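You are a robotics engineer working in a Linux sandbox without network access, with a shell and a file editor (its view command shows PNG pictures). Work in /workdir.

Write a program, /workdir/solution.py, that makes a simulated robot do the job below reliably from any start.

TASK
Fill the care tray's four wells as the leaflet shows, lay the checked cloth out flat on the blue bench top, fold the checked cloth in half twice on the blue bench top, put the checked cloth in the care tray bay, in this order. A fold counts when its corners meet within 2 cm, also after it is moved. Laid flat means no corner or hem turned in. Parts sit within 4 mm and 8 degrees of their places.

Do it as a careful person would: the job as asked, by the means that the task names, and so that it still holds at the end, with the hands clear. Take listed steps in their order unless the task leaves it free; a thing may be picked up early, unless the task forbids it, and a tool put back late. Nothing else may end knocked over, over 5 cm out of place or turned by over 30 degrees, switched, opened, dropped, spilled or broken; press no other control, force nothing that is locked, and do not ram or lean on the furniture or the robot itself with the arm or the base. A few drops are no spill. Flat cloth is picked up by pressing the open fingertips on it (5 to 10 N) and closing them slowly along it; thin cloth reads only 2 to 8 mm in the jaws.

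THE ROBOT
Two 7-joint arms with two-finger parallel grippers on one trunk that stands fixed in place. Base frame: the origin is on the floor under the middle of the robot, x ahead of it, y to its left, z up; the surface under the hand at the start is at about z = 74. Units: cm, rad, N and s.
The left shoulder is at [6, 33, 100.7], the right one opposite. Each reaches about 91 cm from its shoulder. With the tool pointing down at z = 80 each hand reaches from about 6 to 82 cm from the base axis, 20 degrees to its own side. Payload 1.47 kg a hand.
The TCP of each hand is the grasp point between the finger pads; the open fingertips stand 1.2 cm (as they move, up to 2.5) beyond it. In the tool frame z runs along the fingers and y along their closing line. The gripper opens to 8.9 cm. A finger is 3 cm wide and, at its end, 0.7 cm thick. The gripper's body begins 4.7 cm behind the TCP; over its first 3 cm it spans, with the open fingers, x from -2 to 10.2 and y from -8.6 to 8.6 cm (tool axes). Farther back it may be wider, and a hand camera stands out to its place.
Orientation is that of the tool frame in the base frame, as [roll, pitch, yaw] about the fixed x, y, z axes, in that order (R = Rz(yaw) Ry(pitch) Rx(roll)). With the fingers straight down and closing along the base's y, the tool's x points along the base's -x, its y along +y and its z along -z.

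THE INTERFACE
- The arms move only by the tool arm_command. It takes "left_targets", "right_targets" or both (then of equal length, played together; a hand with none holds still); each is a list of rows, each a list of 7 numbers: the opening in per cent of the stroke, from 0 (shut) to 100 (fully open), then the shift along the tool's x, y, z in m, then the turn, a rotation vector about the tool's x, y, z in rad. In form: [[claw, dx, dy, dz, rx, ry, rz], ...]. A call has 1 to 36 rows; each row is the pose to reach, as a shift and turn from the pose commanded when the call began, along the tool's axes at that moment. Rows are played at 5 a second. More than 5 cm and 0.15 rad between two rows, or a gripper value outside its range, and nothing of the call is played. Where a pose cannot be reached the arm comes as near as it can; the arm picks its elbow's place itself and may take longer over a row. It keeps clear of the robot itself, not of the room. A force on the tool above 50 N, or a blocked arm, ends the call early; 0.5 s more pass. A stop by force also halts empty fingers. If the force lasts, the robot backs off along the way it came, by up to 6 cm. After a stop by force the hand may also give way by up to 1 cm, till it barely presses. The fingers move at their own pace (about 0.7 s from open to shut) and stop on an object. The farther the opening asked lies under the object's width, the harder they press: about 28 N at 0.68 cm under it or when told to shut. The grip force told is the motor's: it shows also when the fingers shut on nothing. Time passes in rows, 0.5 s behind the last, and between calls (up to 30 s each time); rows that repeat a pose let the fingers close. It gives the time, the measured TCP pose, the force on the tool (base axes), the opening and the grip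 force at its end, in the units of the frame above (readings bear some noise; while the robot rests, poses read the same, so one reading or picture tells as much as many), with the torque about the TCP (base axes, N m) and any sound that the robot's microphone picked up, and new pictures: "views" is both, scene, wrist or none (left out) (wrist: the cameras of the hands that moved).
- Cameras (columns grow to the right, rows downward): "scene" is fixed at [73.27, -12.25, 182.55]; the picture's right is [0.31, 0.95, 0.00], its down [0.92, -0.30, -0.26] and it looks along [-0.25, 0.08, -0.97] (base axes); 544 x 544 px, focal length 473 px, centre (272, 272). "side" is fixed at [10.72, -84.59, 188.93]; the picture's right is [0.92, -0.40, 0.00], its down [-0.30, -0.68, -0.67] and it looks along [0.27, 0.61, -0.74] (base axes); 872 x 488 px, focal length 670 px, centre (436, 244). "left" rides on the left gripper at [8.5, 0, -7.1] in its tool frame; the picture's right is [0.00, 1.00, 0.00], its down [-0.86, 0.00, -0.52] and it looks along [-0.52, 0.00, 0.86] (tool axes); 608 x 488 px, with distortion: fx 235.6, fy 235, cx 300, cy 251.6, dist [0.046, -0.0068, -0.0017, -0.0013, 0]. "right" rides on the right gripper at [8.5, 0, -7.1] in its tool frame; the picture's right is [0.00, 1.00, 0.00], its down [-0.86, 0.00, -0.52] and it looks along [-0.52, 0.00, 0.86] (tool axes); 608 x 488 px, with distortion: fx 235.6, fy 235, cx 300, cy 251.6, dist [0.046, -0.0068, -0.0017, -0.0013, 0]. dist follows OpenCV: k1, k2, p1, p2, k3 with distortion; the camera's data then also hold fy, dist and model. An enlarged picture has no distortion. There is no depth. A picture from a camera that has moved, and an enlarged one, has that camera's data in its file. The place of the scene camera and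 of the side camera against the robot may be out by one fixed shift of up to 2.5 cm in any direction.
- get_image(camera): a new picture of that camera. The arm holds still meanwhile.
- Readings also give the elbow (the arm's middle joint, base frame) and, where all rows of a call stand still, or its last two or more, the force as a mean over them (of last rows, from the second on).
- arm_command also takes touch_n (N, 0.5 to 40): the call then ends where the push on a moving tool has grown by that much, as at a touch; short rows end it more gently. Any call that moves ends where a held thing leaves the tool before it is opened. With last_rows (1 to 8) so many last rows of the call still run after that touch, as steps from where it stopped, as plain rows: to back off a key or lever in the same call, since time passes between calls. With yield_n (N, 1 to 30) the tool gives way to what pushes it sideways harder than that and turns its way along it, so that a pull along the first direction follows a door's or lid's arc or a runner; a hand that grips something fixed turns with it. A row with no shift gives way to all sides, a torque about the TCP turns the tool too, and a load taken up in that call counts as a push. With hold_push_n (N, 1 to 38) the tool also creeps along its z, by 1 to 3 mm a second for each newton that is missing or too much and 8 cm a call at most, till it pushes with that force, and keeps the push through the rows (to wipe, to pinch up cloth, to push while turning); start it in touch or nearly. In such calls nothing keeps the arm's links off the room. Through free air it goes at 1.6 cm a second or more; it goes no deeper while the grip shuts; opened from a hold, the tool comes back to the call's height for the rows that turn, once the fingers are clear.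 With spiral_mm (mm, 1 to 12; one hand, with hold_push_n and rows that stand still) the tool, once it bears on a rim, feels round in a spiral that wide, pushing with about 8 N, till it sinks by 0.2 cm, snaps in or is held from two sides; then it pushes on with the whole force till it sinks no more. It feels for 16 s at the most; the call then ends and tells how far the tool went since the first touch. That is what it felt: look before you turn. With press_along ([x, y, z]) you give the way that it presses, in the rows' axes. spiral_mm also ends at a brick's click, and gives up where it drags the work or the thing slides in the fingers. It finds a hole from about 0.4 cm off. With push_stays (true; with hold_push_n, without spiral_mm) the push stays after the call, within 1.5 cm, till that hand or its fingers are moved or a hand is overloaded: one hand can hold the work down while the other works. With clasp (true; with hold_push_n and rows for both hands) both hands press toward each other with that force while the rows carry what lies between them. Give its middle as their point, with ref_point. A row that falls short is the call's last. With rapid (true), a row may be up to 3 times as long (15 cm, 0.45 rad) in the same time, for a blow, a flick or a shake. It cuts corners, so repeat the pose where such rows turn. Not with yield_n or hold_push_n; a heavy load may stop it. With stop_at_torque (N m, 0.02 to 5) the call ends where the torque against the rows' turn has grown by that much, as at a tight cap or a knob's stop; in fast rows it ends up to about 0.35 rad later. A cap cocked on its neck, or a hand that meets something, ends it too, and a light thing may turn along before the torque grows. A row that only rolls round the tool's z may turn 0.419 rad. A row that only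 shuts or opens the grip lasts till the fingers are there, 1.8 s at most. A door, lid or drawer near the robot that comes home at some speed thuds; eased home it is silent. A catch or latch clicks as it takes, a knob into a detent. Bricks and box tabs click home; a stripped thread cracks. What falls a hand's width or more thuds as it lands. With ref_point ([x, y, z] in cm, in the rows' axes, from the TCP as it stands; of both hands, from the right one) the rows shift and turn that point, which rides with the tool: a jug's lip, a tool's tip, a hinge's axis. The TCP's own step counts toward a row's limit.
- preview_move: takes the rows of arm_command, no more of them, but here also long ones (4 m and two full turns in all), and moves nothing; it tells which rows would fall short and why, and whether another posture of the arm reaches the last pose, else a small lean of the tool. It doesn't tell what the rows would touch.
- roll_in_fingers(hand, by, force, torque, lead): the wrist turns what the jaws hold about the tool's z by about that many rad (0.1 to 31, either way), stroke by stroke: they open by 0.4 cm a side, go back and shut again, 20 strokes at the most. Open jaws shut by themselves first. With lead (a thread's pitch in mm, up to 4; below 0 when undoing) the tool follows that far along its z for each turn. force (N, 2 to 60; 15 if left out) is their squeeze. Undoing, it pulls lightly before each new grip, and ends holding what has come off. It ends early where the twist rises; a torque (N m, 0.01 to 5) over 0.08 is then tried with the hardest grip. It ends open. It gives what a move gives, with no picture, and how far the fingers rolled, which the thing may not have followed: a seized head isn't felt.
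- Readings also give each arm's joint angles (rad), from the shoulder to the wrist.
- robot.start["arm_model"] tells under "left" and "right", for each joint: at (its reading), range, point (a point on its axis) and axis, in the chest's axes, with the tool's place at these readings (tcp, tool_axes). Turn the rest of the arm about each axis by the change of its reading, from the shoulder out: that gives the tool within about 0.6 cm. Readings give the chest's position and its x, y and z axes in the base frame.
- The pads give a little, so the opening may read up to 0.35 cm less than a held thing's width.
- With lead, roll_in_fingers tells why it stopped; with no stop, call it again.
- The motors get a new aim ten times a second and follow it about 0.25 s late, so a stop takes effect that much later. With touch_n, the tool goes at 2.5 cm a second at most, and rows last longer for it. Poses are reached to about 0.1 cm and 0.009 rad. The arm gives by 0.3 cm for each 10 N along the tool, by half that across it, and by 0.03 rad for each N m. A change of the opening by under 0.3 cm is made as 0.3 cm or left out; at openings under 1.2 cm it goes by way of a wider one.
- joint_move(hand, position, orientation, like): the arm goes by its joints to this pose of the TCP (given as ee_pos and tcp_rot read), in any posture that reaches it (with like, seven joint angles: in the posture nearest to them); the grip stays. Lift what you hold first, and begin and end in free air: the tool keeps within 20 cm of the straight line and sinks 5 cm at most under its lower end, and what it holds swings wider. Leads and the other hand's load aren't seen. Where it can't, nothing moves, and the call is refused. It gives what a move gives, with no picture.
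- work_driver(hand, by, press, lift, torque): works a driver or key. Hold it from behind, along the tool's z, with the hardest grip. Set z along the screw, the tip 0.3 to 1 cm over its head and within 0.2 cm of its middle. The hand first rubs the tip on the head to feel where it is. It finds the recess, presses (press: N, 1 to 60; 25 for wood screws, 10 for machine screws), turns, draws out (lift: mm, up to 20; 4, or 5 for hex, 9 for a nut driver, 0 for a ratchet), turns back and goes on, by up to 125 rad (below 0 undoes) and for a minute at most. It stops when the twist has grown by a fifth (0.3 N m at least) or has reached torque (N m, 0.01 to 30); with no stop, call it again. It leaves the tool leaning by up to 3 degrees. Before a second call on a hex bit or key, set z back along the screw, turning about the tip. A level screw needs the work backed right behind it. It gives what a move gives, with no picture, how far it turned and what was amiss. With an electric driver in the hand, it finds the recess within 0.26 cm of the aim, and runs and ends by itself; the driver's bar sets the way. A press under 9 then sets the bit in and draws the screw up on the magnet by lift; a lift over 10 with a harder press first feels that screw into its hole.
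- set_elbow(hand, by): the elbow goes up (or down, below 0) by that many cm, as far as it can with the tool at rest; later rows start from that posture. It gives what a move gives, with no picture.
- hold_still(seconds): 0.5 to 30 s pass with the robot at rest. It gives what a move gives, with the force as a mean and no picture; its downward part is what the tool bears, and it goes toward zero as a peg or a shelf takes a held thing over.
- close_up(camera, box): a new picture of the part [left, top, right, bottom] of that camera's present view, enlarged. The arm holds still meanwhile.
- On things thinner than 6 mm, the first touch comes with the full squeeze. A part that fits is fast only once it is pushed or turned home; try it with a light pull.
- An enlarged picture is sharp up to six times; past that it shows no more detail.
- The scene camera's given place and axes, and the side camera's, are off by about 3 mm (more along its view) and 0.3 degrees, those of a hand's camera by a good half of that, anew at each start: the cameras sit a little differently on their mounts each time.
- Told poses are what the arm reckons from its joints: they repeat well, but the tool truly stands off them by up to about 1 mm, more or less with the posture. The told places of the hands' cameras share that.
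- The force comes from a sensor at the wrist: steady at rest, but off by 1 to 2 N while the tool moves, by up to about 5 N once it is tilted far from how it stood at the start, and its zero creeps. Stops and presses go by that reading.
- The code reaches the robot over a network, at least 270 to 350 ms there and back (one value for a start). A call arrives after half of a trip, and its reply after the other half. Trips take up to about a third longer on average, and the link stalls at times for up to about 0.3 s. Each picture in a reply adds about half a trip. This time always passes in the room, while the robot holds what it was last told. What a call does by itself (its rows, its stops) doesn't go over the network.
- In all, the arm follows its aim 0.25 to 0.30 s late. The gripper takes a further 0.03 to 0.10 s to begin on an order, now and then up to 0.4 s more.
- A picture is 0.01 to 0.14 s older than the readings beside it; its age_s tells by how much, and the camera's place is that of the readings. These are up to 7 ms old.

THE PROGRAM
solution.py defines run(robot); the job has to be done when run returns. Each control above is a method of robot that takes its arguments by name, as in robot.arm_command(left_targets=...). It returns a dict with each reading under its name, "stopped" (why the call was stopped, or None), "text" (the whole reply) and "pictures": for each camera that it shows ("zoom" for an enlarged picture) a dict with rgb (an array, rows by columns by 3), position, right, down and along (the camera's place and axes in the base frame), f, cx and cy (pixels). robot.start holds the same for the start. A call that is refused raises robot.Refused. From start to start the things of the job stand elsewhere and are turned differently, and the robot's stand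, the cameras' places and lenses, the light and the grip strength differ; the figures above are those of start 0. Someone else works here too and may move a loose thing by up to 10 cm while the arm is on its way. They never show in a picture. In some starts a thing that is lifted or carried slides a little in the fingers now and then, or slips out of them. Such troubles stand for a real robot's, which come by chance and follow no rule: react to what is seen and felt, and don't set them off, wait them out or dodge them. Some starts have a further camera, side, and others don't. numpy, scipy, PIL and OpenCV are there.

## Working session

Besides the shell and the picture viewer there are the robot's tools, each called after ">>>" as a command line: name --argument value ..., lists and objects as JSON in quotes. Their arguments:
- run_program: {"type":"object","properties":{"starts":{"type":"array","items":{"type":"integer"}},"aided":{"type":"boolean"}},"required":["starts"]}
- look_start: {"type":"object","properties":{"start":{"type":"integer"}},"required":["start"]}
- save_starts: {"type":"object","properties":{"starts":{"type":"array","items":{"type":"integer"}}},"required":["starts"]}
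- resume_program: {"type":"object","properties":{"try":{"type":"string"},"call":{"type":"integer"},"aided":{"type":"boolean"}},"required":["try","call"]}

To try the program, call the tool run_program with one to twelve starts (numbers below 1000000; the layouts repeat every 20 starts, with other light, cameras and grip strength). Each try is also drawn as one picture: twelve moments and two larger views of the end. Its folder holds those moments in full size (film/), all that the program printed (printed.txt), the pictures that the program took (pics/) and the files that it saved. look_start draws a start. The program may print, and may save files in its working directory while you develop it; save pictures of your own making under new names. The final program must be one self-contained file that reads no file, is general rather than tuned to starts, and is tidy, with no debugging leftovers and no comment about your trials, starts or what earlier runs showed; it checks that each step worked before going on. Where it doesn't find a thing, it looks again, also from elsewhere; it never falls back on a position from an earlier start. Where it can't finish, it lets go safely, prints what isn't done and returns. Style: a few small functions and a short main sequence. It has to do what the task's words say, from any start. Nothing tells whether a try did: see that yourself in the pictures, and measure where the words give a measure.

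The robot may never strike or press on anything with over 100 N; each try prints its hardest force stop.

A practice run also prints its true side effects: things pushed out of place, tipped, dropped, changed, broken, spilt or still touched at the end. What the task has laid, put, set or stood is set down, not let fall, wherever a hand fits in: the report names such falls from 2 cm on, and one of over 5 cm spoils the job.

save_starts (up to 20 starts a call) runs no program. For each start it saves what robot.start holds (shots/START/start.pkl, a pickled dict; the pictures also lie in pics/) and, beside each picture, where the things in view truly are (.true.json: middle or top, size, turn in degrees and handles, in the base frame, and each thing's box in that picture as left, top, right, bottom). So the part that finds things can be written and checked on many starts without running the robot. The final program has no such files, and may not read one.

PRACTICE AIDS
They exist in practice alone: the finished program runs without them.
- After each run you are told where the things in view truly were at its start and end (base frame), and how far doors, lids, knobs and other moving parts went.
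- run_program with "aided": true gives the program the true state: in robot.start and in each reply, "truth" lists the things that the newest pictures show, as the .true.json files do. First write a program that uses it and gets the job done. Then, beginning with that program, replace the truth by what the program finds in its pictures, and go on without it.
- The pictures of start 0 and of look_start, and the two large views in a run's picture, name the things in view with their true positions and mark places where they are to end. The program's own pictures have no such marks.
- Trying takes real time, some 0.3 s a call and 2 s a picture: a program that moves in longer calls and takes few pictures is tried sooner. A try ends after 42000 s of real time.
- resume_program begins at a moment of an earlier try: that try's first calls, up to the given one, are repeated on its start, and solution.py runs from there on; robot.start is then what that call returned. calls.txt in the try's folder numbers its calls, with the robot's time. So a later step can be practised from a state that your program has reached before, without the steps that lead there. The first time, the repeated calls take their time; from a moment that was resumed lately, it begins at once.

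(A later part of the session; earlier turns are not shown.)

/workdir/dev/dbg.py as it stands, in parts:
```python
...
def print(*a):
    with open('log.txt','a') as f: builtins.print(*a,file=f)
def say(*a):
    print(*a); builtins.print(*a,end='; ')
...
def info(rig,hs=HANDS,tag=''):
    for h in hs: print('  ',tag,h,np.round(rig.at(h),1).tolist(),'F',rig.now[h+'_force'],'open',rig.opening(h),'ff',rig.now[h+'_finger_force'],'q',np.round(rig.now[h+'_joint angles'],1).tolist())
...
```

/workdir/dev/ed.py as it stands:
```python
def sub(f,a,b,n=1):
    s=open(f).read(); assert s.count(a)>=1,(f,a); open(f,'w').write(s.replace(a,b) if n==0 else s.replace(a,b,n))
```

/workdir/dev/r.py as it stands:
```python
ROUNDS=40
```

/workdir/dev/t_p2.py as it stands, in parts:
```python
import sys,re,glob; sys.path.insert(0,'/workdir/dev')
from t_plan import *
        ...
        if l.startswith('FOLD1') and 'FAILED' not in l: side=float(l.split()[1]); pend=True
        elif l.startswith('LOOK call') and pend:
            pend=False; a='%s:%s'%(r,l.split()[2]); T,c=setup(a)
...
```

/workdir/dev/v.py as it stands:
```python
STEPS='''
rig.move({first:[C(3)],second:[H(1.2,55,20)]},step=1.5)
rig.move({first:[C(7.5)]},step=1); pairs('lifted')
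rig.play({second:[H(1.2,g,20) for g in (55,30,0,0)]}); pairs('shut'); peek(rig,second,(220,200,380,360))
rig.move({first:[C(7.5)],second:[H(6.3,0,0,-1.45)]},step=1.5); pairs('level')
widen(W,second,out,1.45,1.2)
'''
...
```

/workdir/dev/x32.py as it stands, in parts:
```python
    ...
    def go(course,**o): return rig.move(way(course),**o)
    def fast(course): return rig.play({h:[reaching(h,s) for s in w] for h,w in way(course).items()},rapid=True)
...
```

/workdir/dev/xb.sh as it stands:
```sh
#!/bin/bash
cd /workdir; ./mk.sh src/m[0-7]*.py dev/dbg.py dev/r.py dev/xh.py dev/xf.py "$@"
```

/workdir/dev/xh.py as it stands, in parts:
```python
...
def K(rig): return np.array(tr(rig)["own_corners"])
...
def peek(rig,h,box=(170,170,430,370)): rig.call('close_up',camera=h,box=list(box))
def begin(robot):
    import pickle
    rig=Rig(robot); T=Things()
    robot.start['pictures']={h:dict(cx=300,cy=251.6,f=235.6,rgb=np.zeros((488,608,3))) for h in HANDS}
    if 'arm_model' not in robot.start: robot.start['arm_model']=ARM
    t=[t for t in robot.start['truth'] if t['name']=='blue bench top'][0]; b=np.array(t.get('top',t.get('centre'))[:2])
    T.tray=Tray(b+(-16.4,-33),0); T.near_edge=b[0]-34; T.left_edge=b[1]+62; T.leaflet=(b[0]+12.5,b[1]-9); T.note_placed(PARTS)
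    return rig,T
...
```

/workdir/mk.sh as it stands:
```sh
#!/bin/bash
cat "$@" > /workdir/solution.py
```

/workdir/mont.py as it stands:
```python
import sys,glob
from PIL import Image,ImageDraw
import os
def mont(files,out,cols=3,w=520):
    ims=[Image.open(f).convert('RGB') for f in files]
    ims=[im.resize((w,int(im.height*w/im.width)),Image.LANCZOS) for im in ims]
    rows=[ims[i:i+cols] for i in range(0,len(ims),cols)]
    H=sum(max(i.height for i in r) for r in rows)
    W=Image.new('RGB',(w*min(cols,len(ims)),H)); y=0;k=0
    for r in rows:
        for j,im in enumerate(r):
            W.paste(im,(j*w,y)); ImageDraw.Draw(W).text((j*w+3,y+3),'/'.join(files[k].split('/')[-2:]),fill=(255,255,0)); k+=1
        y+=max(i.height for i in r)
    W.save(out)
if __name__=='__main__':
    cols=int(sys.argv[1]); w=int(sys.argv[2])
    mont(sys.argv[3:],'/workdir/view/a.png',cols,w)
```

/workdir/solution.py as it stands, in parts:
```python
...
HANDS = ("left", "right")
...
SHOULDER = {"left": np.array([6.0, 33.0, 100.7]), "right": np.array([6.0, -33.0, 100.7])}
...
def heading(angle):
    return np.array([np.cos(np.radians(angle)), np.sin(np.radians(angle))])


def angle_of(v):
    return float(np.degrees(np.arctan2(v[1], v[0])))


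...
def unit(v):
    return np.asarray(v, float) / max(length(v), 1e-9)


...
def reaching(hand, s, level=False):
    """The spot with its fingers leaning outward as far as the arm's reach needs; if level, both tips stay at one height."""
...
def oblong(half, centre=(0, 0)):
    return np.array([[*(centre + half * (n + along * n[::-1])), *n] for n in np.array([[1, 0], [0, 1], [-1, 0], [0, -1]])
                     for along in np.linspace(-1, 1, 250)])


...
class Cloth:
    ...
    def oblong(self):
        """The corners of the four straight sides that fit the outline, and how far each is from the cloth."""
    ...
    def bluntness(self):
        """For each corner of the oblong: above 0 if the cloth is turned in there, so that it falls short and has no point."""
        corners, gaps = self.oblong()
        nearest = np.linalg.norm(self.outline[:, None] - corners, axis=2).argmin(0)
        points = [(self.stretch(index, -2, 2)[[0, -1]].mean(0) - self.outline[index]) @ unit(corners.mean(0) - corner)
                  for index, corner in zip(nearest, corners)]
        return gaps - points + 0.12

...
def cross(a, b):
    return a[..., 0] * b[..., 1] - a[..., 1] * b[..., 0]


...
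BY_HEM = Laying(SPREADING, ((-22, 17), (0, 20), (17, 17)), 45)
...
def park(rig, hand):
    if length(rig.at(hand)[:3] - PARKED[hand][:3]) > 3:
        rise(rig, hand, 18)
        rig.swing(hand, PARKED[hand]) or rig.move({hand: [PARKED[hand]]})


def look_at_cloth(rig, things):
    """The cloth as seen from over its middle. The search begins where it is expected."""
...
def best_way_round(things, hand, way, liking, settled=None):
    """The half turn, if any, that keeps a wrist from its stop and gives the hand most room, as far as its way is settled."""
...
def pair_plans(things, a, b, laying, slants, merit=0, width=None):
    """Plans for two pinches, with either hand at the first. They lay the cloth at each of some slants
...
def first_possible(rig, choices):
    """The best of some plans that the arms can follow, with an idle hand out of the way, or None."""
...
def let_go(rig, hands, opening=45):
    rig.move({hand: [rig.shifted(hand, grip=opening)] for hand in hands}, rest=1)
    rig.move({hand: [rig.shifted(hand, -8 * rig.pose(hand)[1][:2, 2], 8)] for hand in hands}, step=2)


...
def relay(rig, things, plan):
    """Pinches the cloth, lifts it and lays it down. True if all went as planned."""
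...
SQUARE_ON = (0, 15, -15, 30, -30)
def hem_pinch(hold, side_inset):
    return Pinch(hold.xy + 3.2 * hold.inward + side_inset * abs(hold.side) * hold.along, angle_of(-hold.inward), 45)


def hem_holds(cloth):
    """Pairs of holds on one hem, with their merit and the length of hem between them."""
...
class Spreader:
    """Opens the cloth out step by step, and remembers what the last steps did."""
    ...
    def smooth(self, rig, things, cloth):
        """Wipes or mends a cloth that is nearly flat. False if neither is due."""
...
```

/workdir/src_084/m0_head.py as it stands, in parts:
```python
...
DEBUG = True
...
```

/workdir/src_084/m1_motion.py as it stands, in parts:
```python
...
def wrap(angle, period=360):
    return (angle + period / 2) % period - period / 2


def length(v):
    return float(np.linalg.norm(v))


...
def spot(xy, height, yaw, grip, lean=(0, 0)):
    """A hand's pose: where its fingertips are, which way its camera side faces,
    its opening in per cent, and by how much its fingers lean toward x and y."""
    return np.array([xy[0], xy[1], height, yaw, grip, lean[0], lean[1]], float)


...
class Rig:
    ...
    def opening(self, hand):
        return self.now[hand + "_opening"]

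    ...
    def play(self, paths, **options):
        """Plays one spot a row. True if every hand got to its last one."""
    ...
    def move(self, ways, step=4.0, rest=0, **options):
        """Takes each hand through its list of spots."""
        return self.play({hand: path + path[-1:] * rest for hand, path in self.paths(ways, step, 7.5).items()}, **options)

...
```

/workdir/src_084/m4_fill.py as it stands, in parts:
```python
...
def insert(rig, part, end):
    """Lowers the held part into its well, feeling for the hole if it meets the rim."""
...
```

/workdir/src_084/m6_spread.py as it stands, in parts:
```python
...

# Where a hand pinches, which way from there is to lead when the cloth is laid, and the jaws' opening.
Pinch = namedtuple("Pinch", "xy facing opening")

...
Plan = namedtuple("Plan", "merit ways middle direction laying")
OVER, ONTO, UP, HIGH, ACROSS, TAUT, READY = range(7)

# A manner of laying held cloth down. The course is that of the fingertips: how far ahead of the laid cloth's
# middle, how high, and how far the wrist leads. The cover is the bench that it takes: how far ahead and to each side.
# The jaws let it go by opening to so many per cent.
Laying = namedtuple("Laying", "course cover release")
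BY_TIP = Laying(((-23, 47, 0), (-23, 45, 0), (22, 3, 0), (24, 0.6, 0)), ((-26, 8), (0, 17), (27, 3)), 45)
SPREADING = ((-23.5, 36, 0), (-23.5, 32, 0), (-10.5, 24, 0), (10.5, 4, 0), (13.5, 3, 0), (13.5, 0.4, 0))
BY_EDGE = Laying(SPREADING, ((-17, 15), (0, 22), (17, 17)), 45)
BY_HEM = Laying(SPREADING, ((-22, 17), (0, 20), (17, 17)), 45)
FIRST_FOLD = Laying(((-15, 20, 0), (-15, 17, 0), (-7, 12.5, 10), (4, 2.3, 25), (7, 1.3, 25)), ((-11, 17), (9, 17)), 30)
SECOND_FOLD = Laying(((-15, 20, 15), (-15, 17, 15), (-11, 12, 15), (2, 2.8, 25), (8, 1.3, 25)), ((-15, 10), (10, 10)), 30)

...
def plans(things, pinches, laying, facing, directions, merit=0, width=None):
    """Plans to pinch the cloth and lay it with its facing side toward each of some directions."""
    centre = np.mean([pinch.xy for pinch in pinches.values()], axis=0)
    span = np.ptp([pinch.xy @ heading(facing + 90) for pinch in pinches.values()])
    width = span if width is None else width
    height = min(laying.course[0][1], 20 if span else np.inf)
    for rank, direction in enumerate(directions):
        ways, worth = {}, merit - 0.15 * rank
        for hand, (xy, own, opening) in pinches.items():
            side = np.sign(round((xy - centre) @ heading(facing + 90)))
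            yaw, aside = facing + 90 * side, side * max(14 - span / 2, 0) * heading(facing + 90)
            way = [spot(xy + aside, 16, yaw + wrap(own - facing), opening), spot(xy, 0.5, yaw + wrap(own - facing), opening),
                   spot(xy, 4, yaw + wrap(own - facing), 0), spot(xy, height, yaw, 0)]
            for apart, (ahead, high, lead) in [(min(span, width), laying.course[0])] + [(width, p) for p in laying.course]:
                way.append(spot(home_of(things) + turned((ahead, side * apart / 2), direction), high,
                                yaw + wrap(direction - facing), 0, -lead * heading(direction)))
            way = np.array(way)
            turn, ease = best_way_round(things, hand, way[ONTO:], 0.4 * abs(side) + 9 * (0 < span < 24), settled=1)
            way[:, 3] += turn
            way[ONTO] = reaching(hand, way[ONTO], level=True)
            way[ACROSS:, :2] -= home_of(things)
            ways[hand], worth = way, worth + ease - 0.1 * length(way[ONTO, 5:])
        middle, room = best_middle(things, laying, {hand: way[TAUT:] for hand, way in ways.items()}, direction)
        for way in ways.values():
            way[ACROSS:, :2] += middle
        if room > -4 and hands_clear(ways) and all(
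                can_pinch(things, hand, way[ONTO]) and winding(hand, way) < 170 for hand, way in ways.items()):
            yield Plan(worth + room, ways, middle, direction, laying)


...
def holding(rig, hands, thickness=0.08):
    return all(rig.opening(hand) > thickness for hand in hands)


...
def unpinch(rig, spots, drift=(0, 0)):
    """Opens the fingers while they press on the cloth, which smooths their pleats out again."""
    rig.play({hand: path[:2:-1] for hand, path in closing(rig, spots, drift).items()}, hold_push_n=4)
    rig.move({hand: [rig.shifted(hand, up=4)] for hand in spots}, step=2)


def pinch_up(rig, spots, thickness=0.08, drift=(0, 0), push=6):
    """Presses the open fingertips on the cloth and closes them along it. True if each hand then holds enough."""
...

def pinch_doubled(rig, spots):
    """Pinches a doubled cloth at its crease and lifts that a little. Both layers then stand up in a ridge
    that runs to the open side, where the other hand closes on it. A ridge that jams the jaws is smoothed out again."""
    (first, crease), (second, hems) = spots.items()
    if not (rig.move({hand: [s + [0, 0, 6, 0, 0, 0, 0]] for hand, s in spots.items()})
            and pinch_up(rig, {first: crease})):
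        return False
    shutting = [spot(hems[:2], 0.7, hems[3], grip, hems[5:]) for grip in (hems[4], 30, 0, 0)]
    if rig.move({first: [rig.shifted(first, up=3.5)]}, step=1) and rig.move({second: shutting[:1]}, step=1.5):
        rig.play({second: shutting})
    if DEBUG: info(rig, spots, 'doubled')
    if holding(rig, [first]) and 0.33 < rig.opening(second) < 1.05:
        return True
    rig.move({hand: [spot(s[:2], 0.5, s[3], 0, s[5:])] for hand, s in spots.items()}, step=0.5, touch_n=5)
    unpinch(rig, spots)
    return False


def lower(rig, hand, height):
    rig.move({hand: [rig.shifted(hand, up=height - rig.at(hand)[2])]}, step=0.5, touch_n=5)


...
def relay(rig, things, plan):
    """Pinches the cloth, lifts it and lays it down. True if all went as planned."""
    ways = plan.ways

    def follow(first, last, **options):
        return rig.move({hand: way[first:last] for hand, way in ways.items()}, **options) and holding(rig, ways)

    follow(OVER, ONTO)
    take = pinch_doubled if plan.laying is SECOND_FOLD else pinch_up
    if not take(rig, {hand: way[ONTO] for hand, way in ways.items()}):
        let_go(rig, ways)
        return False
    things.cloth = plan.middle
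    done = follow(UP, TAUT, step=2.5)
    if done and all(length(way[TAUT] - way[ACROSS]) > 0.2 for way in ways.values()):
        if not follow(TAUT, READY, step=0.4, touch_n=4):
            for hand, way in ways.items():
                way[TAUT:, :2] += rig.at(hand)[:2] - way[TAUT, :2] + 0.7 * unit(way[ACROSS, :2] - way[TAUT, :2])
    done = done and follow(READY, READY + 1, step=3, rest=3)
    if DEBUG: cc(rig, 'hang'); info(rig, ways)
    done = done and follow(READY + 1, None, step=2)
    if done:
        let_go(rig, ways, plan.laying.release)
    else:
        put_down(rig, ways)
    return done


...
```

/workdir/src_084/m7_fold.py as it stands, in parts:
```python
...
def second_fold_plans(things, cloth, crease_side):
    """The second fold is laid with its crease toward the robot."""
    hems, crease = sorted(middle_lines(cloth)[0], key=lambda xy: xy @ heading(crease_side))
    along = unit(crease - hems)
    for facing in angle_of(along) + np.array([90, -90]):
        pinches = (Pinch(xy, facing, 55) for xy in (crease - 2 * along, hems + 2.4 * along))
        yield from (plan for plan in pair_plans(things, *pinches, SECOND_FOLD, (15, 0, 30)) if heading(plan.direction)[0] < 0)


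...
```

>>> resume_program --try "084_start92" --call 151 --aided true

```text
start 92: the program ran to its end; ended at 438 s after 33 calls; force stops 0; side effects: none; picture: runs/091_start92/film.png
truly, at the start (base frame, cm): flax oil bottle middle [68.7, -9.5, 78.9], turned 19.0 degrees; wax tin middle [58.5, 9.5, 75.7], turned 89.0 degrees; scouring salt jar middle [51.5, 5.1, 77.5], turned -132.0 degrees; pot brush middle [69.7, -21.5, 77.5], turned 146.0 degrees; checked cloth middle [61.8, 43.9, 75.7], its own corners [[56.5, 47.4, 74.1], [48.9, 40.8, 74.7], [69.8, 44.6, 74.1], [68.5, 54.7, 74.1]], 31% lying open; blue bench top top [63.0, 10.0, 74.0], turned -90.0 degrees; care tray bay top [43.6, -23.0, 74.6], turned -90.0 degrees
truly, at the end (base frame, cm): flax oil bottle middle [57.5, -14.8, 80.3], turned 19.0 degrees; wax tin middle [57.4, -20.3, 77.1], turned 10.0 degrees; scouring salt jar middle [57.5, -25.9, 78.9], turned -131.0 degrees; pot brush middle [57.5, -31.1, 78.9], turned 146.0 degrees; checked cloth middle [49.0, 15.8, 74.4], its own corners [[58.2, 8.8, 74.6], [58.4, 9.5, 74.3], [58.4, 9.2, 74.1], [56.8, 9.3, 74.1]], 26% lying open; blue bench top top [63.0, 10.0, 74.0], turned -90.0 degrees; care tray bay top [43.6, -23.0, 74.6], turned -90.0 degrees; care tray middle [46.6, -23.0, 75.4], turned -90.0 degrees
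3: 51% (0.6) 
lifted [14.6, 14.1, 14.2, 14.1] [-0.6, -0.4, -0.3, -0.5] 4.88 [0.3, 0.0, 0.2]; 
shut [13.3, 12.9, 13.3, 13.2] [-0.2, -0.0, 0.1, -0.1] 0.47 [0.3, 0.1, 0.3]; 
level [12.9, 12.5, 12.9, 12.8] [0.1, 0.3, 0.4, 0.2] 0.47 [-0.2, 0.2, -0.3]; 
steep2 [2.9, 2.9, 0.0, 0.7] [1.9, 2.9, 3.3, 2.4] 3.0; => [0.0, 1.9, 0.5, 0.1] [0.1, 0.3, 0.7, 0.3] 1.9; 
arc [3.0, 3.3, 0.0, 1.0] [2.0, 2.8, 3.3, 2.3] 3.4; => [0.2, 1.4, 0.5, 0.0] [0.3, 0.1, 0.6, 0.4] 1.4; 
jerk [2.9, 3.1, 0.0, 0.8] [2.0, 2.7, 3.3, 2.4] 3.3; pre [0.0, 1.8, 0.4, 0.0] [0.1, 0.1, 0.6, 0.3] 1.8; => [0.0, 1.6, 0.4, 0.0] [0.1, 0.1, 0.6, 0.3] 1.6; 
arc2 [3.4, 3.5, 0.0, 0.5] [2.0, 2.8, 3.2, 2.3] 3.6; => [0.2, 1.4, 0.3, 0.0] [0.3, 0.1, 0.7, 0.4] 1.4; 
steep3 [3.1, 3.2, 0.0, 0.8] [2.0, 2.7, 3.0, 2.2] 3.4; => [0.1, 1.6, 0.4, 0.0] [0.1, 0.1, 0.6, 0.3] 1.6; 
laid [0.1, 1.6, 0.4, 0.0] [0.1, -0.4, 0.5, -0.2] [0.1, 0.1, 0.6, 0.3] 1.6;
```

```bash
cd /workdir; sed -i '/^VARIANTS/,$d' dev/v.py; cat >> dev/v.py <<'E'
VARIANTS=[('arc2','fast([(-6,9,20),(4,2.2,25),(8,1.5,25),(8,1.5,25)])'),
('rows5','go([(-9,13,20),(-1,6,25),(4,2.2,25),(8,1.5,25)],step=4.9)'),
('long','fast([(-3,9,20),(9,2.2,25),(12,1.5,25),(12,1.5,25)])'),
('dive','fast([(-9,5,20),(3,2,25),(8,1.5,25),(8,1.5,25)])'),
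('swing','fast([(-5,17,20),(2,5,25),(8,1.8,25),(8,1.5,25)])'),
('arc0','go([(-15,17,0)]); fast([(-6,9,10),(4,2.2,15),(8,1.5,15),(8,1.5,15)])')]
E
dev/xb.sh dev/x32.py dev/v.py
```

```text
(no output)
```

>>> resume_program --try "084_start92" --call 151 --aided true

```text
start 92: the program ran to its end; ended at 436 s after 36 calls; force stops 0; side effects: none; picture: runs/092_start92/film.png
truly, at the start (base frame, cm): flax oil bottle middle [68.7, -9.5, 78.9], turned 19.0 degrees; wax tin middle [58.5, 9.5, 75.7], turned 89.0 degrees; scouring salt jar middle [51.5, 5.1, 77.5], turned -132.0 degrees; pot brush middle [69.7, -21.5, 77.5], turned 146.0 degrees; checked cloth middle [61.8, 43.9, 75.7], its own corners [[56.5, 47.4, 74.1], [48.9, 40.8, 74.7], [69.8, 44.6, 74.1], [68.5, 54.7, 74.1]], 31% lying open; blue bench top top [63.0, 10.0, 74.0], turned -90.0 degrees; care tray bay top [43.6, -23.0, 74.6], turned -90.0 degrees
truly, at the end (base frame, cm): flax oil bottle middle [57.5, -14.8, 80.3], turned 19.0 degrees; wax tin middle [57.4, -20.3, 77.1], turned 10.0 degrees; scouring salt jar middle [57.5, -25.9, 78.9], turned -131.0 degrees; pot brush middle [57.5, -31.1, 78.9], turned 146.0 degrees; checked cloth middle [48.6, 16.0, 74.4], its own corners [[57.8, 8.9, 74.6], [58.0, 9.7, 74.4], [57.6, 9.3, 74.3], [56.6, 9.5, 74.1]], 26% lying open; blue bench top top [63.0, 10.0, 74.0], turned -90.0 degrees; care tray bay top [43.6, -23.0, 74.6], turned -90.0 degrees; care tray middle [46.6, -23.0, 75.4], turned -90.0 degrees
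3: 52% (0.6) 
lifted [14.5, 14.1, 14.1, 13.9] [-0.7, -0.5, -0.3, -0.4] 4.88 [0.4, -0.4, -0.1]; 
shut [13.5, 12.9, 13.3, 13.1] [-0.3, -0.1, 0.1, -0.1] 0.47 [0.4, -0.1, -0.1]; 
level [13.0, 12.5, 12.9, 12.8] [-0.1, 0.1, 0.3, 0.1] 0.47 [0.0, -0.1, -0.3]; 
arc2 [2.3, 2.7, 0.0, 0.6] [1.8, 2.7, 3.2, 2.3] 2.8; => [0.0, 1.2, 0.4, 0.0] [0.2, 0.2, 0.7, 0.4] 1.2; 
rows5 [3.2, 3.4, 0.0, 1.1] [2.0, 2.7, 3.2, 2.3] 3.5; => [0.1, 1.4, 0.3, 0.0] [0.3, 0.1, 0.7, 0.4] 1.4; 
long [3.1, 3.2, 0.0, 1.0] [2.1, 2.7, 3.2, 2.3] 3.3; => [0.2, 1.4, 0.4, 0.0] [0.3, 0.1, 0.6, 0.4] 1.4; 
dive [3.6, 3.7, 0.0, 1.1] [2.1, 2.8, 3.4, 2.4] 3.8; => [0.4, 1.1, 0.6, 0.0] [0.4, 0.1, 0.7, 0.4] 1.1; 
swing [2.4, 2.6, 0.0, 0.5] [2.2, 2.6, 3.4, 2.4] 2.8; => [2.8, 4.3, 0.0, 0.2] [0.1, 0.1, 0.3, 0.1] 4.4; 
arc0 [2.9, 3.1, 0.0, 0.4] [2.2, 2.9, 3.3, 2.4] 3.2; => [0.5, 1.4, 0.5, 0.0] [0.3, 0.1, 0.6, 0.4] 1.4; 
laid [0.5, 1.4, 0.4, 0.0] [0.1, -0.4, 0.5, -0.2] [0.3, 0.1, 0.6, 0.4] 1.4;
```

```bash
cd /workdir; cat > /tmp/e.py <<'E'
import sys; sys.path.insert(0,'/workdir/dev')
from ed import sub
f='/workdir/src/m6_spread.py'
sub(f,'''# Where a hand pinches, which way from there is to lead when the cloth is laid, and the jaws' opening.
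Pinch = namedtuple("Pinch", "xy facing opening")''','''# Where a hand pinches, which way from there is to lead when the cloth is laid, and the jaws' opening. A hand that takes
# the foot of a sloping ridge leans up the slope; as the ridge is levelled, it draws back and stays lower than the other.
Pinch = namedtuple("Pinch", "xy facing opening slope", defaults=[np.zeros(2)])''')
sub(f,'''# The jaws let it go by opening to so many per cent.
Laying = namedtuple("Laying", "course cover release")''','''# The pace is the way gone in one row, and the jaws let go by opening to so many per cent.
Laying = namedtuple("Laying", "course cover pace release")''')
sub(f,"((-26, 8), (0, 17), (27, 3)), 45)","((-26, 8), (0, 17), (27, 3)), 2, 45)")
sub(f,"((-17, 15), (0, 22), (17, 17)), 45)","((-17, 15), (0, 22), (17, 17)), 2, 45)")
sub(f,"((-22, 17), (0, 20), (17, 17)), 45)","((-22, 17), (0, 20), (17, 17)), 2, 45)")
sub(f,"((-11, 17), (9, 17)), 30)","((-11, 17), (9, 17)), 2, 30)")
sub(f,"SECOND_FOLD = Laying(((-15, 20, 15), (-15, 17, 15), (-11, 12, 15), (2, 2.8, 25), (8, 1.3, 25)), ((-15, 10), (10, 10)), 30)",
 "SECOND_FOLD = Laying(((-15, 20, 15), (-15, 17, 15), (-7, 8, 20), (4, 2.2, 25), (8, 1.5, 25)), ((-15, 10), (10, 10)), 14, 30)")
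sub(f,'''        for hand, (xy, own, opening) in pinches.items():''','''        for hand, (xy, own, opening, slope) in pinches.items():''')
sub(f,'''            way = [spot(xy + aside, 16, yaw + wrap(own - facing), opening), spot(xy, 0.5, yaw + wrap(own - facing), opening),
                   spot(xy, 4, yaw + wrap(own - facing), 0), spot(xy, height, yaw, 0)]
''','''            first, lower_by = yaw + wrap(own - facing), 0.06 * length(slope)
            way = [spot(xy + aside, 16, first, opening), spot(xy + 0.07 * slope, 0.5, first, opening, slope),
                   spot(xy, RIDGE - lower_by, first, 0), spot(xy, height - lower_by, yaw, 0)]
''')
sub(f,'''side * apart / 2), direction), high,
''','''side * apart / 2), direction), max(high - lower_by, min(high, 0.8)),
''')
sub(f,'''OVER, ONTO, UP, HIGH, ACROSS, TAUT, READY = range(7)
''','''OVER, ONTO, UP, HIGH, ACROSS, TAUT, READY = range(7)
RIDGE = 7.5          # how high a pinch is lifted straight up
''')
sub(f,"- 0.1 * length(way[ONTO, 5:])","- 0.1 * length(way[ONTO, 5:] - slope)")
s=open(f).read(); a=s.index('def pinch_doubled'); b=s.index('def lower(')
s=s[:a]+'''def pinch_doubled(rig, spots):
    """Pinches a doubled cloth at its crease and lifts that. Both layers then rise in a ridge that runs to the open side,
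    between the fingers of the other hand, which close on it. A ridge that they do not get is smoothed out again."""
    (first, crease), (second, hems) = spots.items()
    if not (rig.move({hand: [s + [0, 0, 6, 0, 0, 0, 0]] for hand, s in spots.items()})
            and pinch_up(rig, {first: crease})):
        return False
    shutting = [spot(hems[:2], 1.2, hems[3], grip, hems[5:]) for grip in (hems[4], 30, 0, 0)]
    for heights in ((3, RIDGE), (RIDGE, RIDGE + 1.5)):
        lifting = [spot(crease[:2], height, crease[3], 0, crease[5:]) for height in heights]
        if rig.move({first: lifting, second: shutting[:1] * 2}, step=1.2) and holding(rig, [first]):
            rig.play({second: shutting})
            if DEBUG: info(rig, spots, 'doubled')
            if 0.33 < rig.opening(second) < 1.05:
                return True
    rig.move({hand: [spot(s[:2], 0.5, s[3], 0, s[5:])] for hand, s in spots.items()}, step=0.5, touch_n=5)
    unpinch(rig, spots)
    return False


'''+s[b:]
open(f,'w').write(s)
sub(f,"    done = done and follow(READY + 1, None, step=2)\n","    done = done and follow(READY + 1, None, step=plan.laying.pace, rest=1, rapid=plan.laying.pace > 5)\n")
f='/workdir/src/m7_fold.py'
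sub(f,"        pinches = (Pinch(xy, facing, 55) for xy in (crease - 2 * along, hems + 2.4 * along))","        pinches = Pinch(crease - 2 * along, facing, 55), Pinch(hems + along, facing, 55, 20 * along)")
E
python3 /tmp/e.py; cat dev/lg.sh; for s in 100 102; do echo == $s; grep -E "^(LOOK|MEND|WIPE|HEM|EDGE|TIP|FOLD|UNDONE|NOPLAN|TOW)" runs/084_start$s/log.txt | sed -E 's/true (\S+) \[\[.*\]\] sides/true \1 sides/; s/LOOK call //; s/ t [0-9.]+//; s/mism.*blunt/blunt/; s/even.*//' | cut -c1-130 | tr '\n' ';' | sed 's/;\([0-9]\)/\n\1/g' | head -24; echo; done
```

```text
#!/bin/bash
# lg.sh run from-call to-call
awk -v a=$2 -v b=$3 '/^LOOK/{on=($3>=a && $3<b)} on' runs/$1/log.txt | grep -v "preview every" | sed 's/ q \[.*//; s/the commanded pose.*//; s/np.float64//g' | cut -c1-${4:-170}
== 100
75 area 29.3 true 0.29 sides [19.5 22.1 15.9 24.2] gaps [0.6 2.3 3.6 7.2] blunt [-0.4  2.3  3.7  6.5] ;TIP 90
94 area 33.9 true 0.33 sides [31.1 16.9 31.9 14.4] gaps [0.9 6.7 5.5 2.2] blunt [0.2 5.9 5.4 2. ] ;EDGE FAILED 180
110 area 34.7 true 0.34 sides [32.2 17.7 32.1 14. ] gaps [1.5 7.5 5.2 2.5] blunt [1.  7.2 5.2 2.6] ;TIP 90
131 area 38.6 true 0.38 sides [31.  20.1 31.1 15.4] gaps [0.9 2.6 8.1 0.6] blunt [ 0.8  1.8  8.2 -0.5] ;EDGE 180
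149 area 57.8 true 0.57 sides [25.7 34.  23.6 25.7] gaps [1.6 0.6 0.6 6.5] blunt [ 0.6  0.2 -0.4  6.5] ;HEM 0
167 area 62.5 true 0.6 sides [25.8 30.7 26.7 26. ] gaps [0.9 1.1 5.8 2.2] blunt [-0.   0.3  5.7  1.5] ;HEM 180
185 area 89.6 true 0.89 sides [33.5 31.3 29.7 34. ] gaps [2.  3.5 0.7 0.3] blunt [ 1.7  2.9 -0.4 -0.8] ;WIPE 2
196 area 93.9 true 0.94 sides [34.3 30.8 31.7 34.4] gaps [1.8 3.6 0.8 0.3] blunt [ 1.8  3.2 -0.3 -0.9] ;HEM 0
213 area 98.9 true 0.98 sides [32.8 33.4 33.  33.5] gaps [1.5 0.2 0.4 0.8] blunt [ 1.3 -0.9 -0.8 -0.2] ;WIPE 6
224 area 101.0 true 1.0 sides [33.7 33.4 33.6 33.4] gaps [0.2 0.2 0.4 1.5] blunt [-0.9 -0.9 -0.7  1.3] ;WIPE 2
235 area 102.0 true 1.0 sides [33.5 33.5 33.8 33.7] gaps [0.2 0.1 0.2 1.4] blunt [-1.  -1.  -1.   1.3] ;MEND 1.4
251 area 98.7 true 0.96 sides [32.4 33.7 34.  32.4] gaps [0.3 0.3 0.3 1.4] blunt [-0.8 -0.8 -0.8  1.5] ;WIPE 4
262 area 101.7 true 1.0 sides [33.4 33.7 33.7 33.6] gaps [0.1 0.2 0.1 1.6] blunt [-1.  -1.  -1.1  1.5] ;WIPE 2
273 area 102.1 true 1.0 sides [33.7 33.6 33.6 33.8] gaps [0.2 0.1 0.  1.5] blunt [-0.9 -1.1 -1.2  1.5] ;MEND 1.5
289 area 98.9 true 0.98 sides [32.2 33.8 33.9 32.6] gaps [0.3 0.3 0.3 1.4] blunt [-0.8 -0.9 -0.9  1.4] ;WIPE 4
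300 area 101.9 true 1.0 sides [33.5 33.7 33.8 33.6] gaps [0.2 0.1 0.1 1.6] blunt [-1.  -1.1 -1.1  1.5] ;WIPE 2
311 area 102.1 true 1.0 sides [33.7 33.6 33.6 33.8] gaps [0.1 0.1 0.1 1.5] blunt [-1.  -1.1 -1.1  1.4] ;MEND 1.5
327 area 98.8 true 0.98 sides [32.3 33.8 34.  32.5] gaps [0.2 0.3 0.3 1.4] blunt [-0.9 -0.8 -0.9  1.4] ;WIPE 4
338 area 101.7 true 1.0 sides [33.4 33.7 33.7 33.6] gaps [0.2 0.1 0.  1.7] blunt [-1.  -1.2 -1.2  1.7] ;WIPE 2
349 area 102.0 true 1.0 sides [33.7 33.6 33.5 33.7] gaps [0.1 0.1 0.1 1.5] blunt [-0.9 -1.  -1.1  1.5] ;HEM 0
366 area 94.7 true 0.95 sides [31.2 33.8 31.3 33.2] gaps [1.6 0.2 0.3 0.1] blunt [ 1.4 -0.8 -0.1 -0.1] ;WIPE 6
377 area 101.4 true 1.0 sides [33.7 33.5 33.6 33.5] gaps [0.2 0.2 0.2 1.4] blunt [-0.9 -1.  -1.   1.3] ;WIPE 2
388 area 102.2 true 1.0 sides [33.6 33.6 33.8 33.8] gaps [0.2 0.1 0.1 1.5] blunt [-0.9 -1.1 -1.1  1.3] ;MEND 1.5
404 area 99.1 true 0.98 sides [32.5 33.8 34.  32.6] gaps [0.3 0.3 0.3 1.4] blunt [-0.9 -0.8 -0.8  1.4] ;WIPE 4

== 102
94 area 27.6 true 0.28 sides [21.2 16.7 23.3 16.9] gaps [2.  7.5 1.6 1.6] blunt [1.7 7.2 0.9 1.6] ;TIP 90
111 area 30.0 true 0.29 sides [33.4 14.3 32.5 10.5] gaps [1.  5.4 4.8 2.4] blunt [0.3 5.6 4.7 2.4] ;EDGE 180
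131 area 40.7 true 0.42 sides [31.8 15.7 30.2 26.1] gaps [10.5  0.7  1.2  1.6] blunt [10.3 -0.1  0.4  0.8] ;EDGE 180
151 area 43.4 true 0.43 sides [29.2 19.3 26.8 28.3] gaps [10.6  0.4  0.6  2.3] blunt [10.4 -0.2 -0.1  1.9] ;EDGE 180
171 area 45.7 true 0.46 sides [16.5 28.2 22.  32.1] gaps [3.3 3.5 1.4 2.4] blunt [2.4 3.3 0.2 2.3] ;HEM 0
189 area 95.7 true 0.94 sides [31.8 32.7 31.9 34.1] gaps [0.4 0.2 0.4 2.2] blunt [-0.7 -0.8 -0.3  1.8] ;WIPE 6
200 area 100.2 true 0.99 sides [33.1 33.6 33.7 33.1] gaps [0.3 0.2 0.1 1.9] blunt [-0.8 -0.9 -1.1  1.5] ;WIPE 2
211 area 100.6 true 0.99 sides [33.4 33.3 33.5 33.5] gaps [0.2 0.1 0.2 1.5] blunt [-0.9 -1.  -0.9  1.2] ;MEND 1.5
228 area 98.2 true 0.97 sides [33.7 34.1 33.  31.5] gaps [0.2 0.7 1.4 0.4] blunt [-1.  -0.4  0.8 -0.7] ;WIPE 4
239 area 101.1 true 0.99 sides [33.6 33.7 33.3 33.4] gaps [0.1 0.2 0.8 0.2] blunt [-1.1 -1.  -0.2 -0.9] ;WIPE 2
250 area 101.5 true 0.98 sides [33.6 33.3 33.6 33.8] gaps [0.2 0.1 0.2 0.4] blunt [-1.  -0.9 -1.  -0.6] ;FOLD1 120
269 area 51.9 true 0.52 sides [33.9 17.  34.  16.9] gaps [0.1 0.5 0.4 0.1] blunt [-1.  -0.5 -0.5 -1. ] ;FOLD2 195
291 area 26.8 true 0.26 sides [17.6 16.6 17.1 17.6] gaps [0.1 0.2 0.7 0.4] blunt [-1.  -0.9 -0.2 -0.7] ;TOW 0.48
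305 area 26.7 true 0.26 sides [18.2 17.3 16.3 16.9] gaps [0.9 0.1 0.1 0.6] blunt [ 0.2 -1.  -1.1 -0.2] ;UNDONE
307 area 26.5 true 0.26 sides [17.3 16.8 16.9 17.5] gaps [0.3 0.1 0.6 0.3] blunt [-0.9 -1.  -0.4 -0.9] ;HEM FAILED 0
328 area 40.6 true 0.4 sides [30.4 17.9 30.4 21.9] gaps [ 0.6  6.6  1.4 10.4] blunt [-0.3  6.7  0.5 10.4] ;TIP 90
348 area 30.1 true 0.31 sides [33.4 14.7 31.  14.3] gaps [1.3 5.1 8.  2.5] blunt [0.5 5.3 7.8 2.7] ;EDGE 180
368 area 40.5 true 0.41 sides [15.2 28.4 21.9 29.8] gaps [4.8 2.2 2.  0.9] blunt [4.8 2.  1.9 0.1] ;HEM 0
386 area 79.6 true 0.78 sides [32.2 27.7 29.3 32.2] gaps [1.5 0.9 1.6 0.9] blunt [ 1.4  0.7  1.2 -0.2] ;EDGE 0
404 area 74.8 true 0.74 sides [30.6 27.4 27.3 30.4] gaps [1.3 0.2 0.2 0.6] blunt [ 1.  -0.5 -0.3 -0. ] ;EDGE 180
422 area 89.1 true 0.88 sides [29.1 32.3 32.1 32.6] gaps [1.  1.1 0.9 1.5] blunt [ 0.2  0.6 -0.2  1.6] ;WIPE 6
433 area 100.5 true 0.99 sides [33.3 33.2 33.5 33.5] gaps [0.1 0.1 0.2 1.4] blunt [-1.1 -1.  -1.   1.2] ;WIPE 2
444 area 101.2 true 1.0 sides [33.8 33.6 33.2 33.5] gaps [0.1 0.3 0.2 1.5] blunt [-1.  -0.7 -1.   1.3] ;MEND 1.5
461 area 96.8 true 0.95 sides [31.6 33.8 34.2 32. ] gaps [0.4 0.5 0.7 1.8] blunt [-0.7 -0.5 -0.4  1.2] ;WIPE 4
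```

```bash
cd /workdir; cat > dev/t_mend.py <<'E'
import sys,re,glob,numpy as np
for f in sorted(sum((glob.glob(f'/workdir/runs/{a}*/log.txt') for a in sys.argv[1:]),[])):
    L=[l for l in open(f).read().split('\n') if re.match('LOOK|MEND|WIPE|HEM|EDGE|TIP|FOLD1|UNDONE',l)]; out=[]
    def g(l):
        b=[float(x) for x in re.search(r'blunt \[(.*?)\]',l).group(1).split()]; return max(b)
    for i,l in enumerate(L):
        if l.startswith('MEND'):
            k=np.array(eval(re.search(r'true \S+ (\[\[.*?\]\])',L[i-1]).group(1)))
            d=np.linalg.norm(k[:,None,:2]-k[None,:,:2],axis=2); diag=[d[0,2],d[1,3]]; side=[d[j,(j+1)%4]+d[j,(j-1)%4] for j in range(4)]; c=int(np.argmin(side))
            seq=[]; j=i+1
            while j<len(L) and L[j].startswith('LOOK'):
                seq.append('%.1f'%g(L[j])); 
                if j+1<len(L) and L[j+1].startswith('WIPE'): j+=2
                else: break
            out.append('%s c%d z%.1f d%.1f %.1f>%s'%(L[i-1].split()[2],c,k[c,2]-74,47.4-min(diag),g(L[i-1]),'>'.join(seq)))
    if out: print(f.split('/')[-2],' | '.join(out))
E
python3 dev/t_mend.py 064 084; cat dev/x12.py | head -30
```

```text
064_start83 185 c1 z0.1 d2.2 1.5>-0.2>-0.3>-0.6
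064_start85 168 c3 z0.1 d2.4 1.0>0.2>0.0>-0.6
064_start91 328 c1 z0.1 d5.5 2.1>2.4>2.2>2.3 | 367 c1 z0.1 d5.1 2.3>2.7>2.2>2.1 | 406 c1 z0.3 d5.0 2.1>2.6>2.1>2.2
084_start100 235 c1 z0.1 d2.2 1.3>1.5>1.5>1.5 | 273 c1 z0.1 d2.2 1.5>1.4>1.5>1.4 | 311 c1 z0.1 d2.2 1.4>1.4>1.7>1.5 | 388 c1 z0.1 d2.1 1.3>1.4>1.4>1.4 | 426 c1 z0.1 d2.1 1.4>1.4>1.5>1.3 | 464 c1 z0.1 d2.0 1.3>1.5 | 491 c1 z0.1 d2.5 1.4>1.2>1.4>1.4 | 529 c1 z0.1 d2.2 1.4>1.3>1.6>1.4 | 567 c1 z0.1 d2.2 1.4>1.3>1.6>1.4
084_start101 262 c1 z0.1 d3.3 1.2>0.8>-0.3 | 652 c1 z0.6 d5.6 2.1>1.6>0.8 | 717 c1 z0.1 d3.4 1.5>1.3>1.4
084_start102 211 c3 z0.1 d2.4 1.2>0.8>-0.2>-0.6 | 444 c1 z0.1 d3.4 1.3>1.2>0.0>-0.6 | 661 c1 z0.1 d2.9 1.4>1.3>1.4>1.4
084_start93 245 c3 z0.1 d3.5 0.4>-0.0>-0.3>-0.7 | 721 c3 z0.1 d4.9 0.4>1.1>1.1
084_start95 383 c3 z0.1 d3.0 0.8>0.8>0.2>-0.5
084_start96 525 c3 z0.4 d9.3 2.1>2.2>1.6>2.5 | 563 c3 z0.2 d9.3 2.5>2.9>1.9>2.2 | 601 c3 z0.2 d9.1 2.2>1.7>1.5>2.5 | 680 c0 z0.2 d6.2 1.6>1.1>0.9
084_start98 158 c3 z0.1 d2.0 1.1>2.3>-0.4>-0.8
def run(robot):
    rig,T=begin(robot)
    cl=look_at_cloth(rig,T,K(rig)[:,:2].mean(0)); cs,g=cl.oblong(); say(g)
    c=cs[np.argmax(g)]; inw=unit(cs.mean(0)-c); i=np.argmin(np.linalg.norm(K(rig)[:,:2]-c,axis=1))
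    h,o=sorted(HANDS, key=lambda hand: length(c - SHOULDER[hand][:2] - 30 * heading(0)))
    def rel(tag): q=K(rig)[i]; say(tag,np.r_[(q[:2]-c)@inw,cross(q[:2]-c,inw),q[2]-74])
    def ideal(tag): k=K(rig); q=k[i]-(k[i-1]+k[(i+1)%4]-k[i-2]); say(tag,np.r_[q[:2]@inw,cross(q[:2],inw),k[i,2]-74])
    way=np.array([spot(c+s*inw,z,angle_of(-inw),gr) for s,z,gr in ((4.6,14,45),(4.6,0.5,45))+COURSE])
    way[:,3]+=best_way_round(T,h,way[1:],0)[0]; park(rig,o)
    rig.move({h:way[:1]}); pinch_up(rig,{h:way[1]},0.08); rel('\npinched')
    for s in way[2:]:
        rig.move({h:[s]},step=1); rel('>')
    let_go(rig,[h]); rel('free')
    for d,dist in ((180*(inw[0]<0),4),(180*(inw[0]>0),2)):
        cl=look_at_cloth(rig,T,K(rig)[:,:2].mean(0)); cs,g=cl.oblong(); say(g)
        e=np.argsort(cs@heading(d))[2:]; wipe(rig,T,cs[e],unit(cs[e].mean(0)-cs.mean(0)),dist); ideal('\nwiped')
    cl=look_at_cloth(rig,T,K(rig)[:,:2].mean(0)); say(cl.oblong()[1],cl.lies_folded(0))
    if cl.lies_folded(0):
        plan=first_possible(rig,first_fold_plans(T,cl)); relay(rig,plan); k=K(rig); say(i,np.c_[turned(k[:,:2]-plan.middle,-plan.direction),k[:,2]-74])
        look_at_cloth(rig,T,plan.middle)
```

```bash
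cd /workdir; cat > dev/x33.py <<'E'
ROUNDS=30
def run(robot):
    global unpinch
    rig,T=begin(robot); T.cloth=K(rig)[:,:2].mean(0)
    cl=look_at_cloth(rig,T); cs,g=cl.oblong(); w=np.argmax(cl.bluntness()); c=cs[w]; inw=unit(cs.mean(0)-c); i=np.argmin(np.linalg.norm(K(rig)[:,:2]-c,axis=1))
    def rel(tag): q=K(rig)[i]; say(tag,np.r_[(q[:2]-c)@inw,cross(q[:2]-c,inw),q[2]-74])
    def ideal(tag): k=K(rig); say(tag,[round(47.4-length(k[j,:2]-k[j+2,:2]),1) for j in (0,1)],k[:,2]-74)
    say(c,inw); rel('start')
    h,o=sorted(HANDS, key=lambda hand: length(c - SHOULDER[hand][:2] - 30 * heading(0)))
    way = np.array([spot(c + inset * inw, height, angle_of(-inw), grip) for inset, height, grip in (
        (4.6, 14, 45), (4.6, 0.5, 45), (4.6, 2.9, 0), (2.7, 2.9, 0), (3.1, 0.3, 0), (4.9, 0.3, 45))])
    way[:, 3] += best_way_round(T, h, way, 0)[0]; way[1:] = [reaching(h, s, level=True) for s in way[1:]]; say(h,way[1])
    park(rig,o); rig.move({h:way[:1]}); pinch_up(rig,{h:way[1]}); rel('\npinched'); peek(rig,h,(230,210,370,340))
    rig.move({h:way[2:4]},step=1); rel('up'); peek(rig,h,(230,210,370,340))
    rig.move({h:way[4:5]},step=1); rel('down'); peek(rig,h,(230,210,370,340))
    unpinch(rig,{h:way[5]},-1.8*inw); rel('free'); let_go(rig,[h])
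    cl=look_at_cloth(rig,T)
    holds=sorted(hem_holds(cl),key=lambda p:-p[0])
    for merit,a,b,run_ in holds:
        if min(length(a.xy-c),length(b.xy-c))<10: continue
        ps=[hem_pinch(x,1.7) for x in (a,b)]
        plan=first_possible(rig,pair_plans(T,*[p._replace(facing=p.facing+180) for p in ps],BY_HEM,SQUARE_ON,merit,run_-1.7*(1+abs(b.side))))
        if plan: break
    say('\nFLIP',relay(rig,T,plan),plan.direction); ideal('flipped')
    S=Spreader(); S.mends=9; S.wipes=[(plan.direction + 180, 6), (plan.direction, 2)]
    while True:
        cl=look_at_cloth(rig,T); say(cl.bluntness())
        if not S.smooth(rig,T,cl): break
        ideal('\nwiped')
E
./mk.sh src/m[0-7]*.py dev/dbg.py dev/r.py dev/xh.py dev/x33.py; python3 -c "import ast;ast.parse(open('/workdir/solution.py').read())"
```

```text
(no output)
```

>>> resume_program --try "084_start100" --call 235 --aided true

```text
start 100: the program ran to its end; ended at 731 s after 64 calls; force stops 0; side effects: none; picture: runs/093_start100/film.png
truly, at the start (base frame, cm): flax oil bottle middle [57.7, -36.8, 78.9], turned -12.0 degrees; wax tin middle [56.4, -3.4, 75.7], turned 177.0 degrees; scouring salt jar middle [47.9, -3.6, 77.5], turned -53.0 degrees; pot brush middle [53.1, -12.7, 77.5], turned 180.0 degrees; checked cloth middle [46.1, 40.6, 75.6], its own corners [[41.1, 45.5, 74.1], [33.6, 39.7, 74.9], [54.0, 40.8, 74.1], [52.5, 50.4, 74.1]], 29% lying open; blue bench top top [53.0, 5.0, 74.0], turned -90.0 degrees; care tray bay top [33.5, -28.0, 74.6], turned -90.0 degrees; care tray middle [36.6, -28.0, 75.4], turned -90.0 degrees; leaflet middle [75.8, -27.3, 87.3], turned -89.0 degrees
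truly, at the end (base frame, cm): flax oil bottle middle [47.6, -19.7, 80.3], turned -8.0 degrees; wax tin middle [47.5, -25.2, 77.1], turned 46.0 degrees; scouring salt jar middle [47.6, -30.8, 78.9], turned -58.0 degrees; pot brush middle [47.5, -36.2, 78.9], turned 67.0 degrees; checked cloth middle [49.5, 11.1, 74.1], its own corners [[44.8, -11.8, 74.1], [27.4, 16.6, 75.4], [49.5, 31.0, 74.4], [67.2, 2.3, 74.7]], 91% lying open; blue bench top top [53.0, 5.0, 74.0], turned -90.0 degrees; care tray bay top [33.6, -28.0, 74.6], turned -90.0 degrees
2: 102% [30.3, 30.9] [0.7, -0.7]; start [2.1, 0.0, 0.1]; left [33.4, 27.5, 0.5, 313.1, 45.0, 0.0, 0.0]; 
pinched [1.8, 0.5, 0.1]; up [1.8, 0.5, 0.1]; down [1.7, 0.5, 0.1]; free [2.6, 1.8, 0.1]; 25: 98% 
FLIP True 30; flipped [6.1, 7.9] [0.1, 1.2, 0.2, 0.6]; 42: 86% [0.9, -0.8, -0.8, -0.6]; WIPE 6; 
wiped [4.8, 6.2] [0.1, 1.4, 0.2, 0.6]; 53: 88% [0.0, -0.9, -1.1, -0.7]; WIPE 2; 
wiped [4.3, 5.1] [0.1, 1.4, 0.4, 0.7]; 64: 91% [-0.7, -0.9, -1.0, -0.8];
```

```bash
cd /workdir; ls runs/093_start100/pics/*zoom*.png | tail -9; python3 mont.py 4 400 $(ls runs/093_start100/pics/*zoom*.png | tail -8)
```

```text
runs/093_start100/pics/280_zoom.png
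runs/093_start100/pics/282_zoom.png
runs/093_start100/pics/293_zoom.png
runs/093_start100/pics/295_zoom.png
runs/093_start100/pics/297_zoom.png
runs/093_start100/pics/307_zoom.png
runs/093_start100/pics/325_zoom.png
runs/093_start100/pics/337_zoom.png
runs/093_start100/pics/349_zoom.png
```

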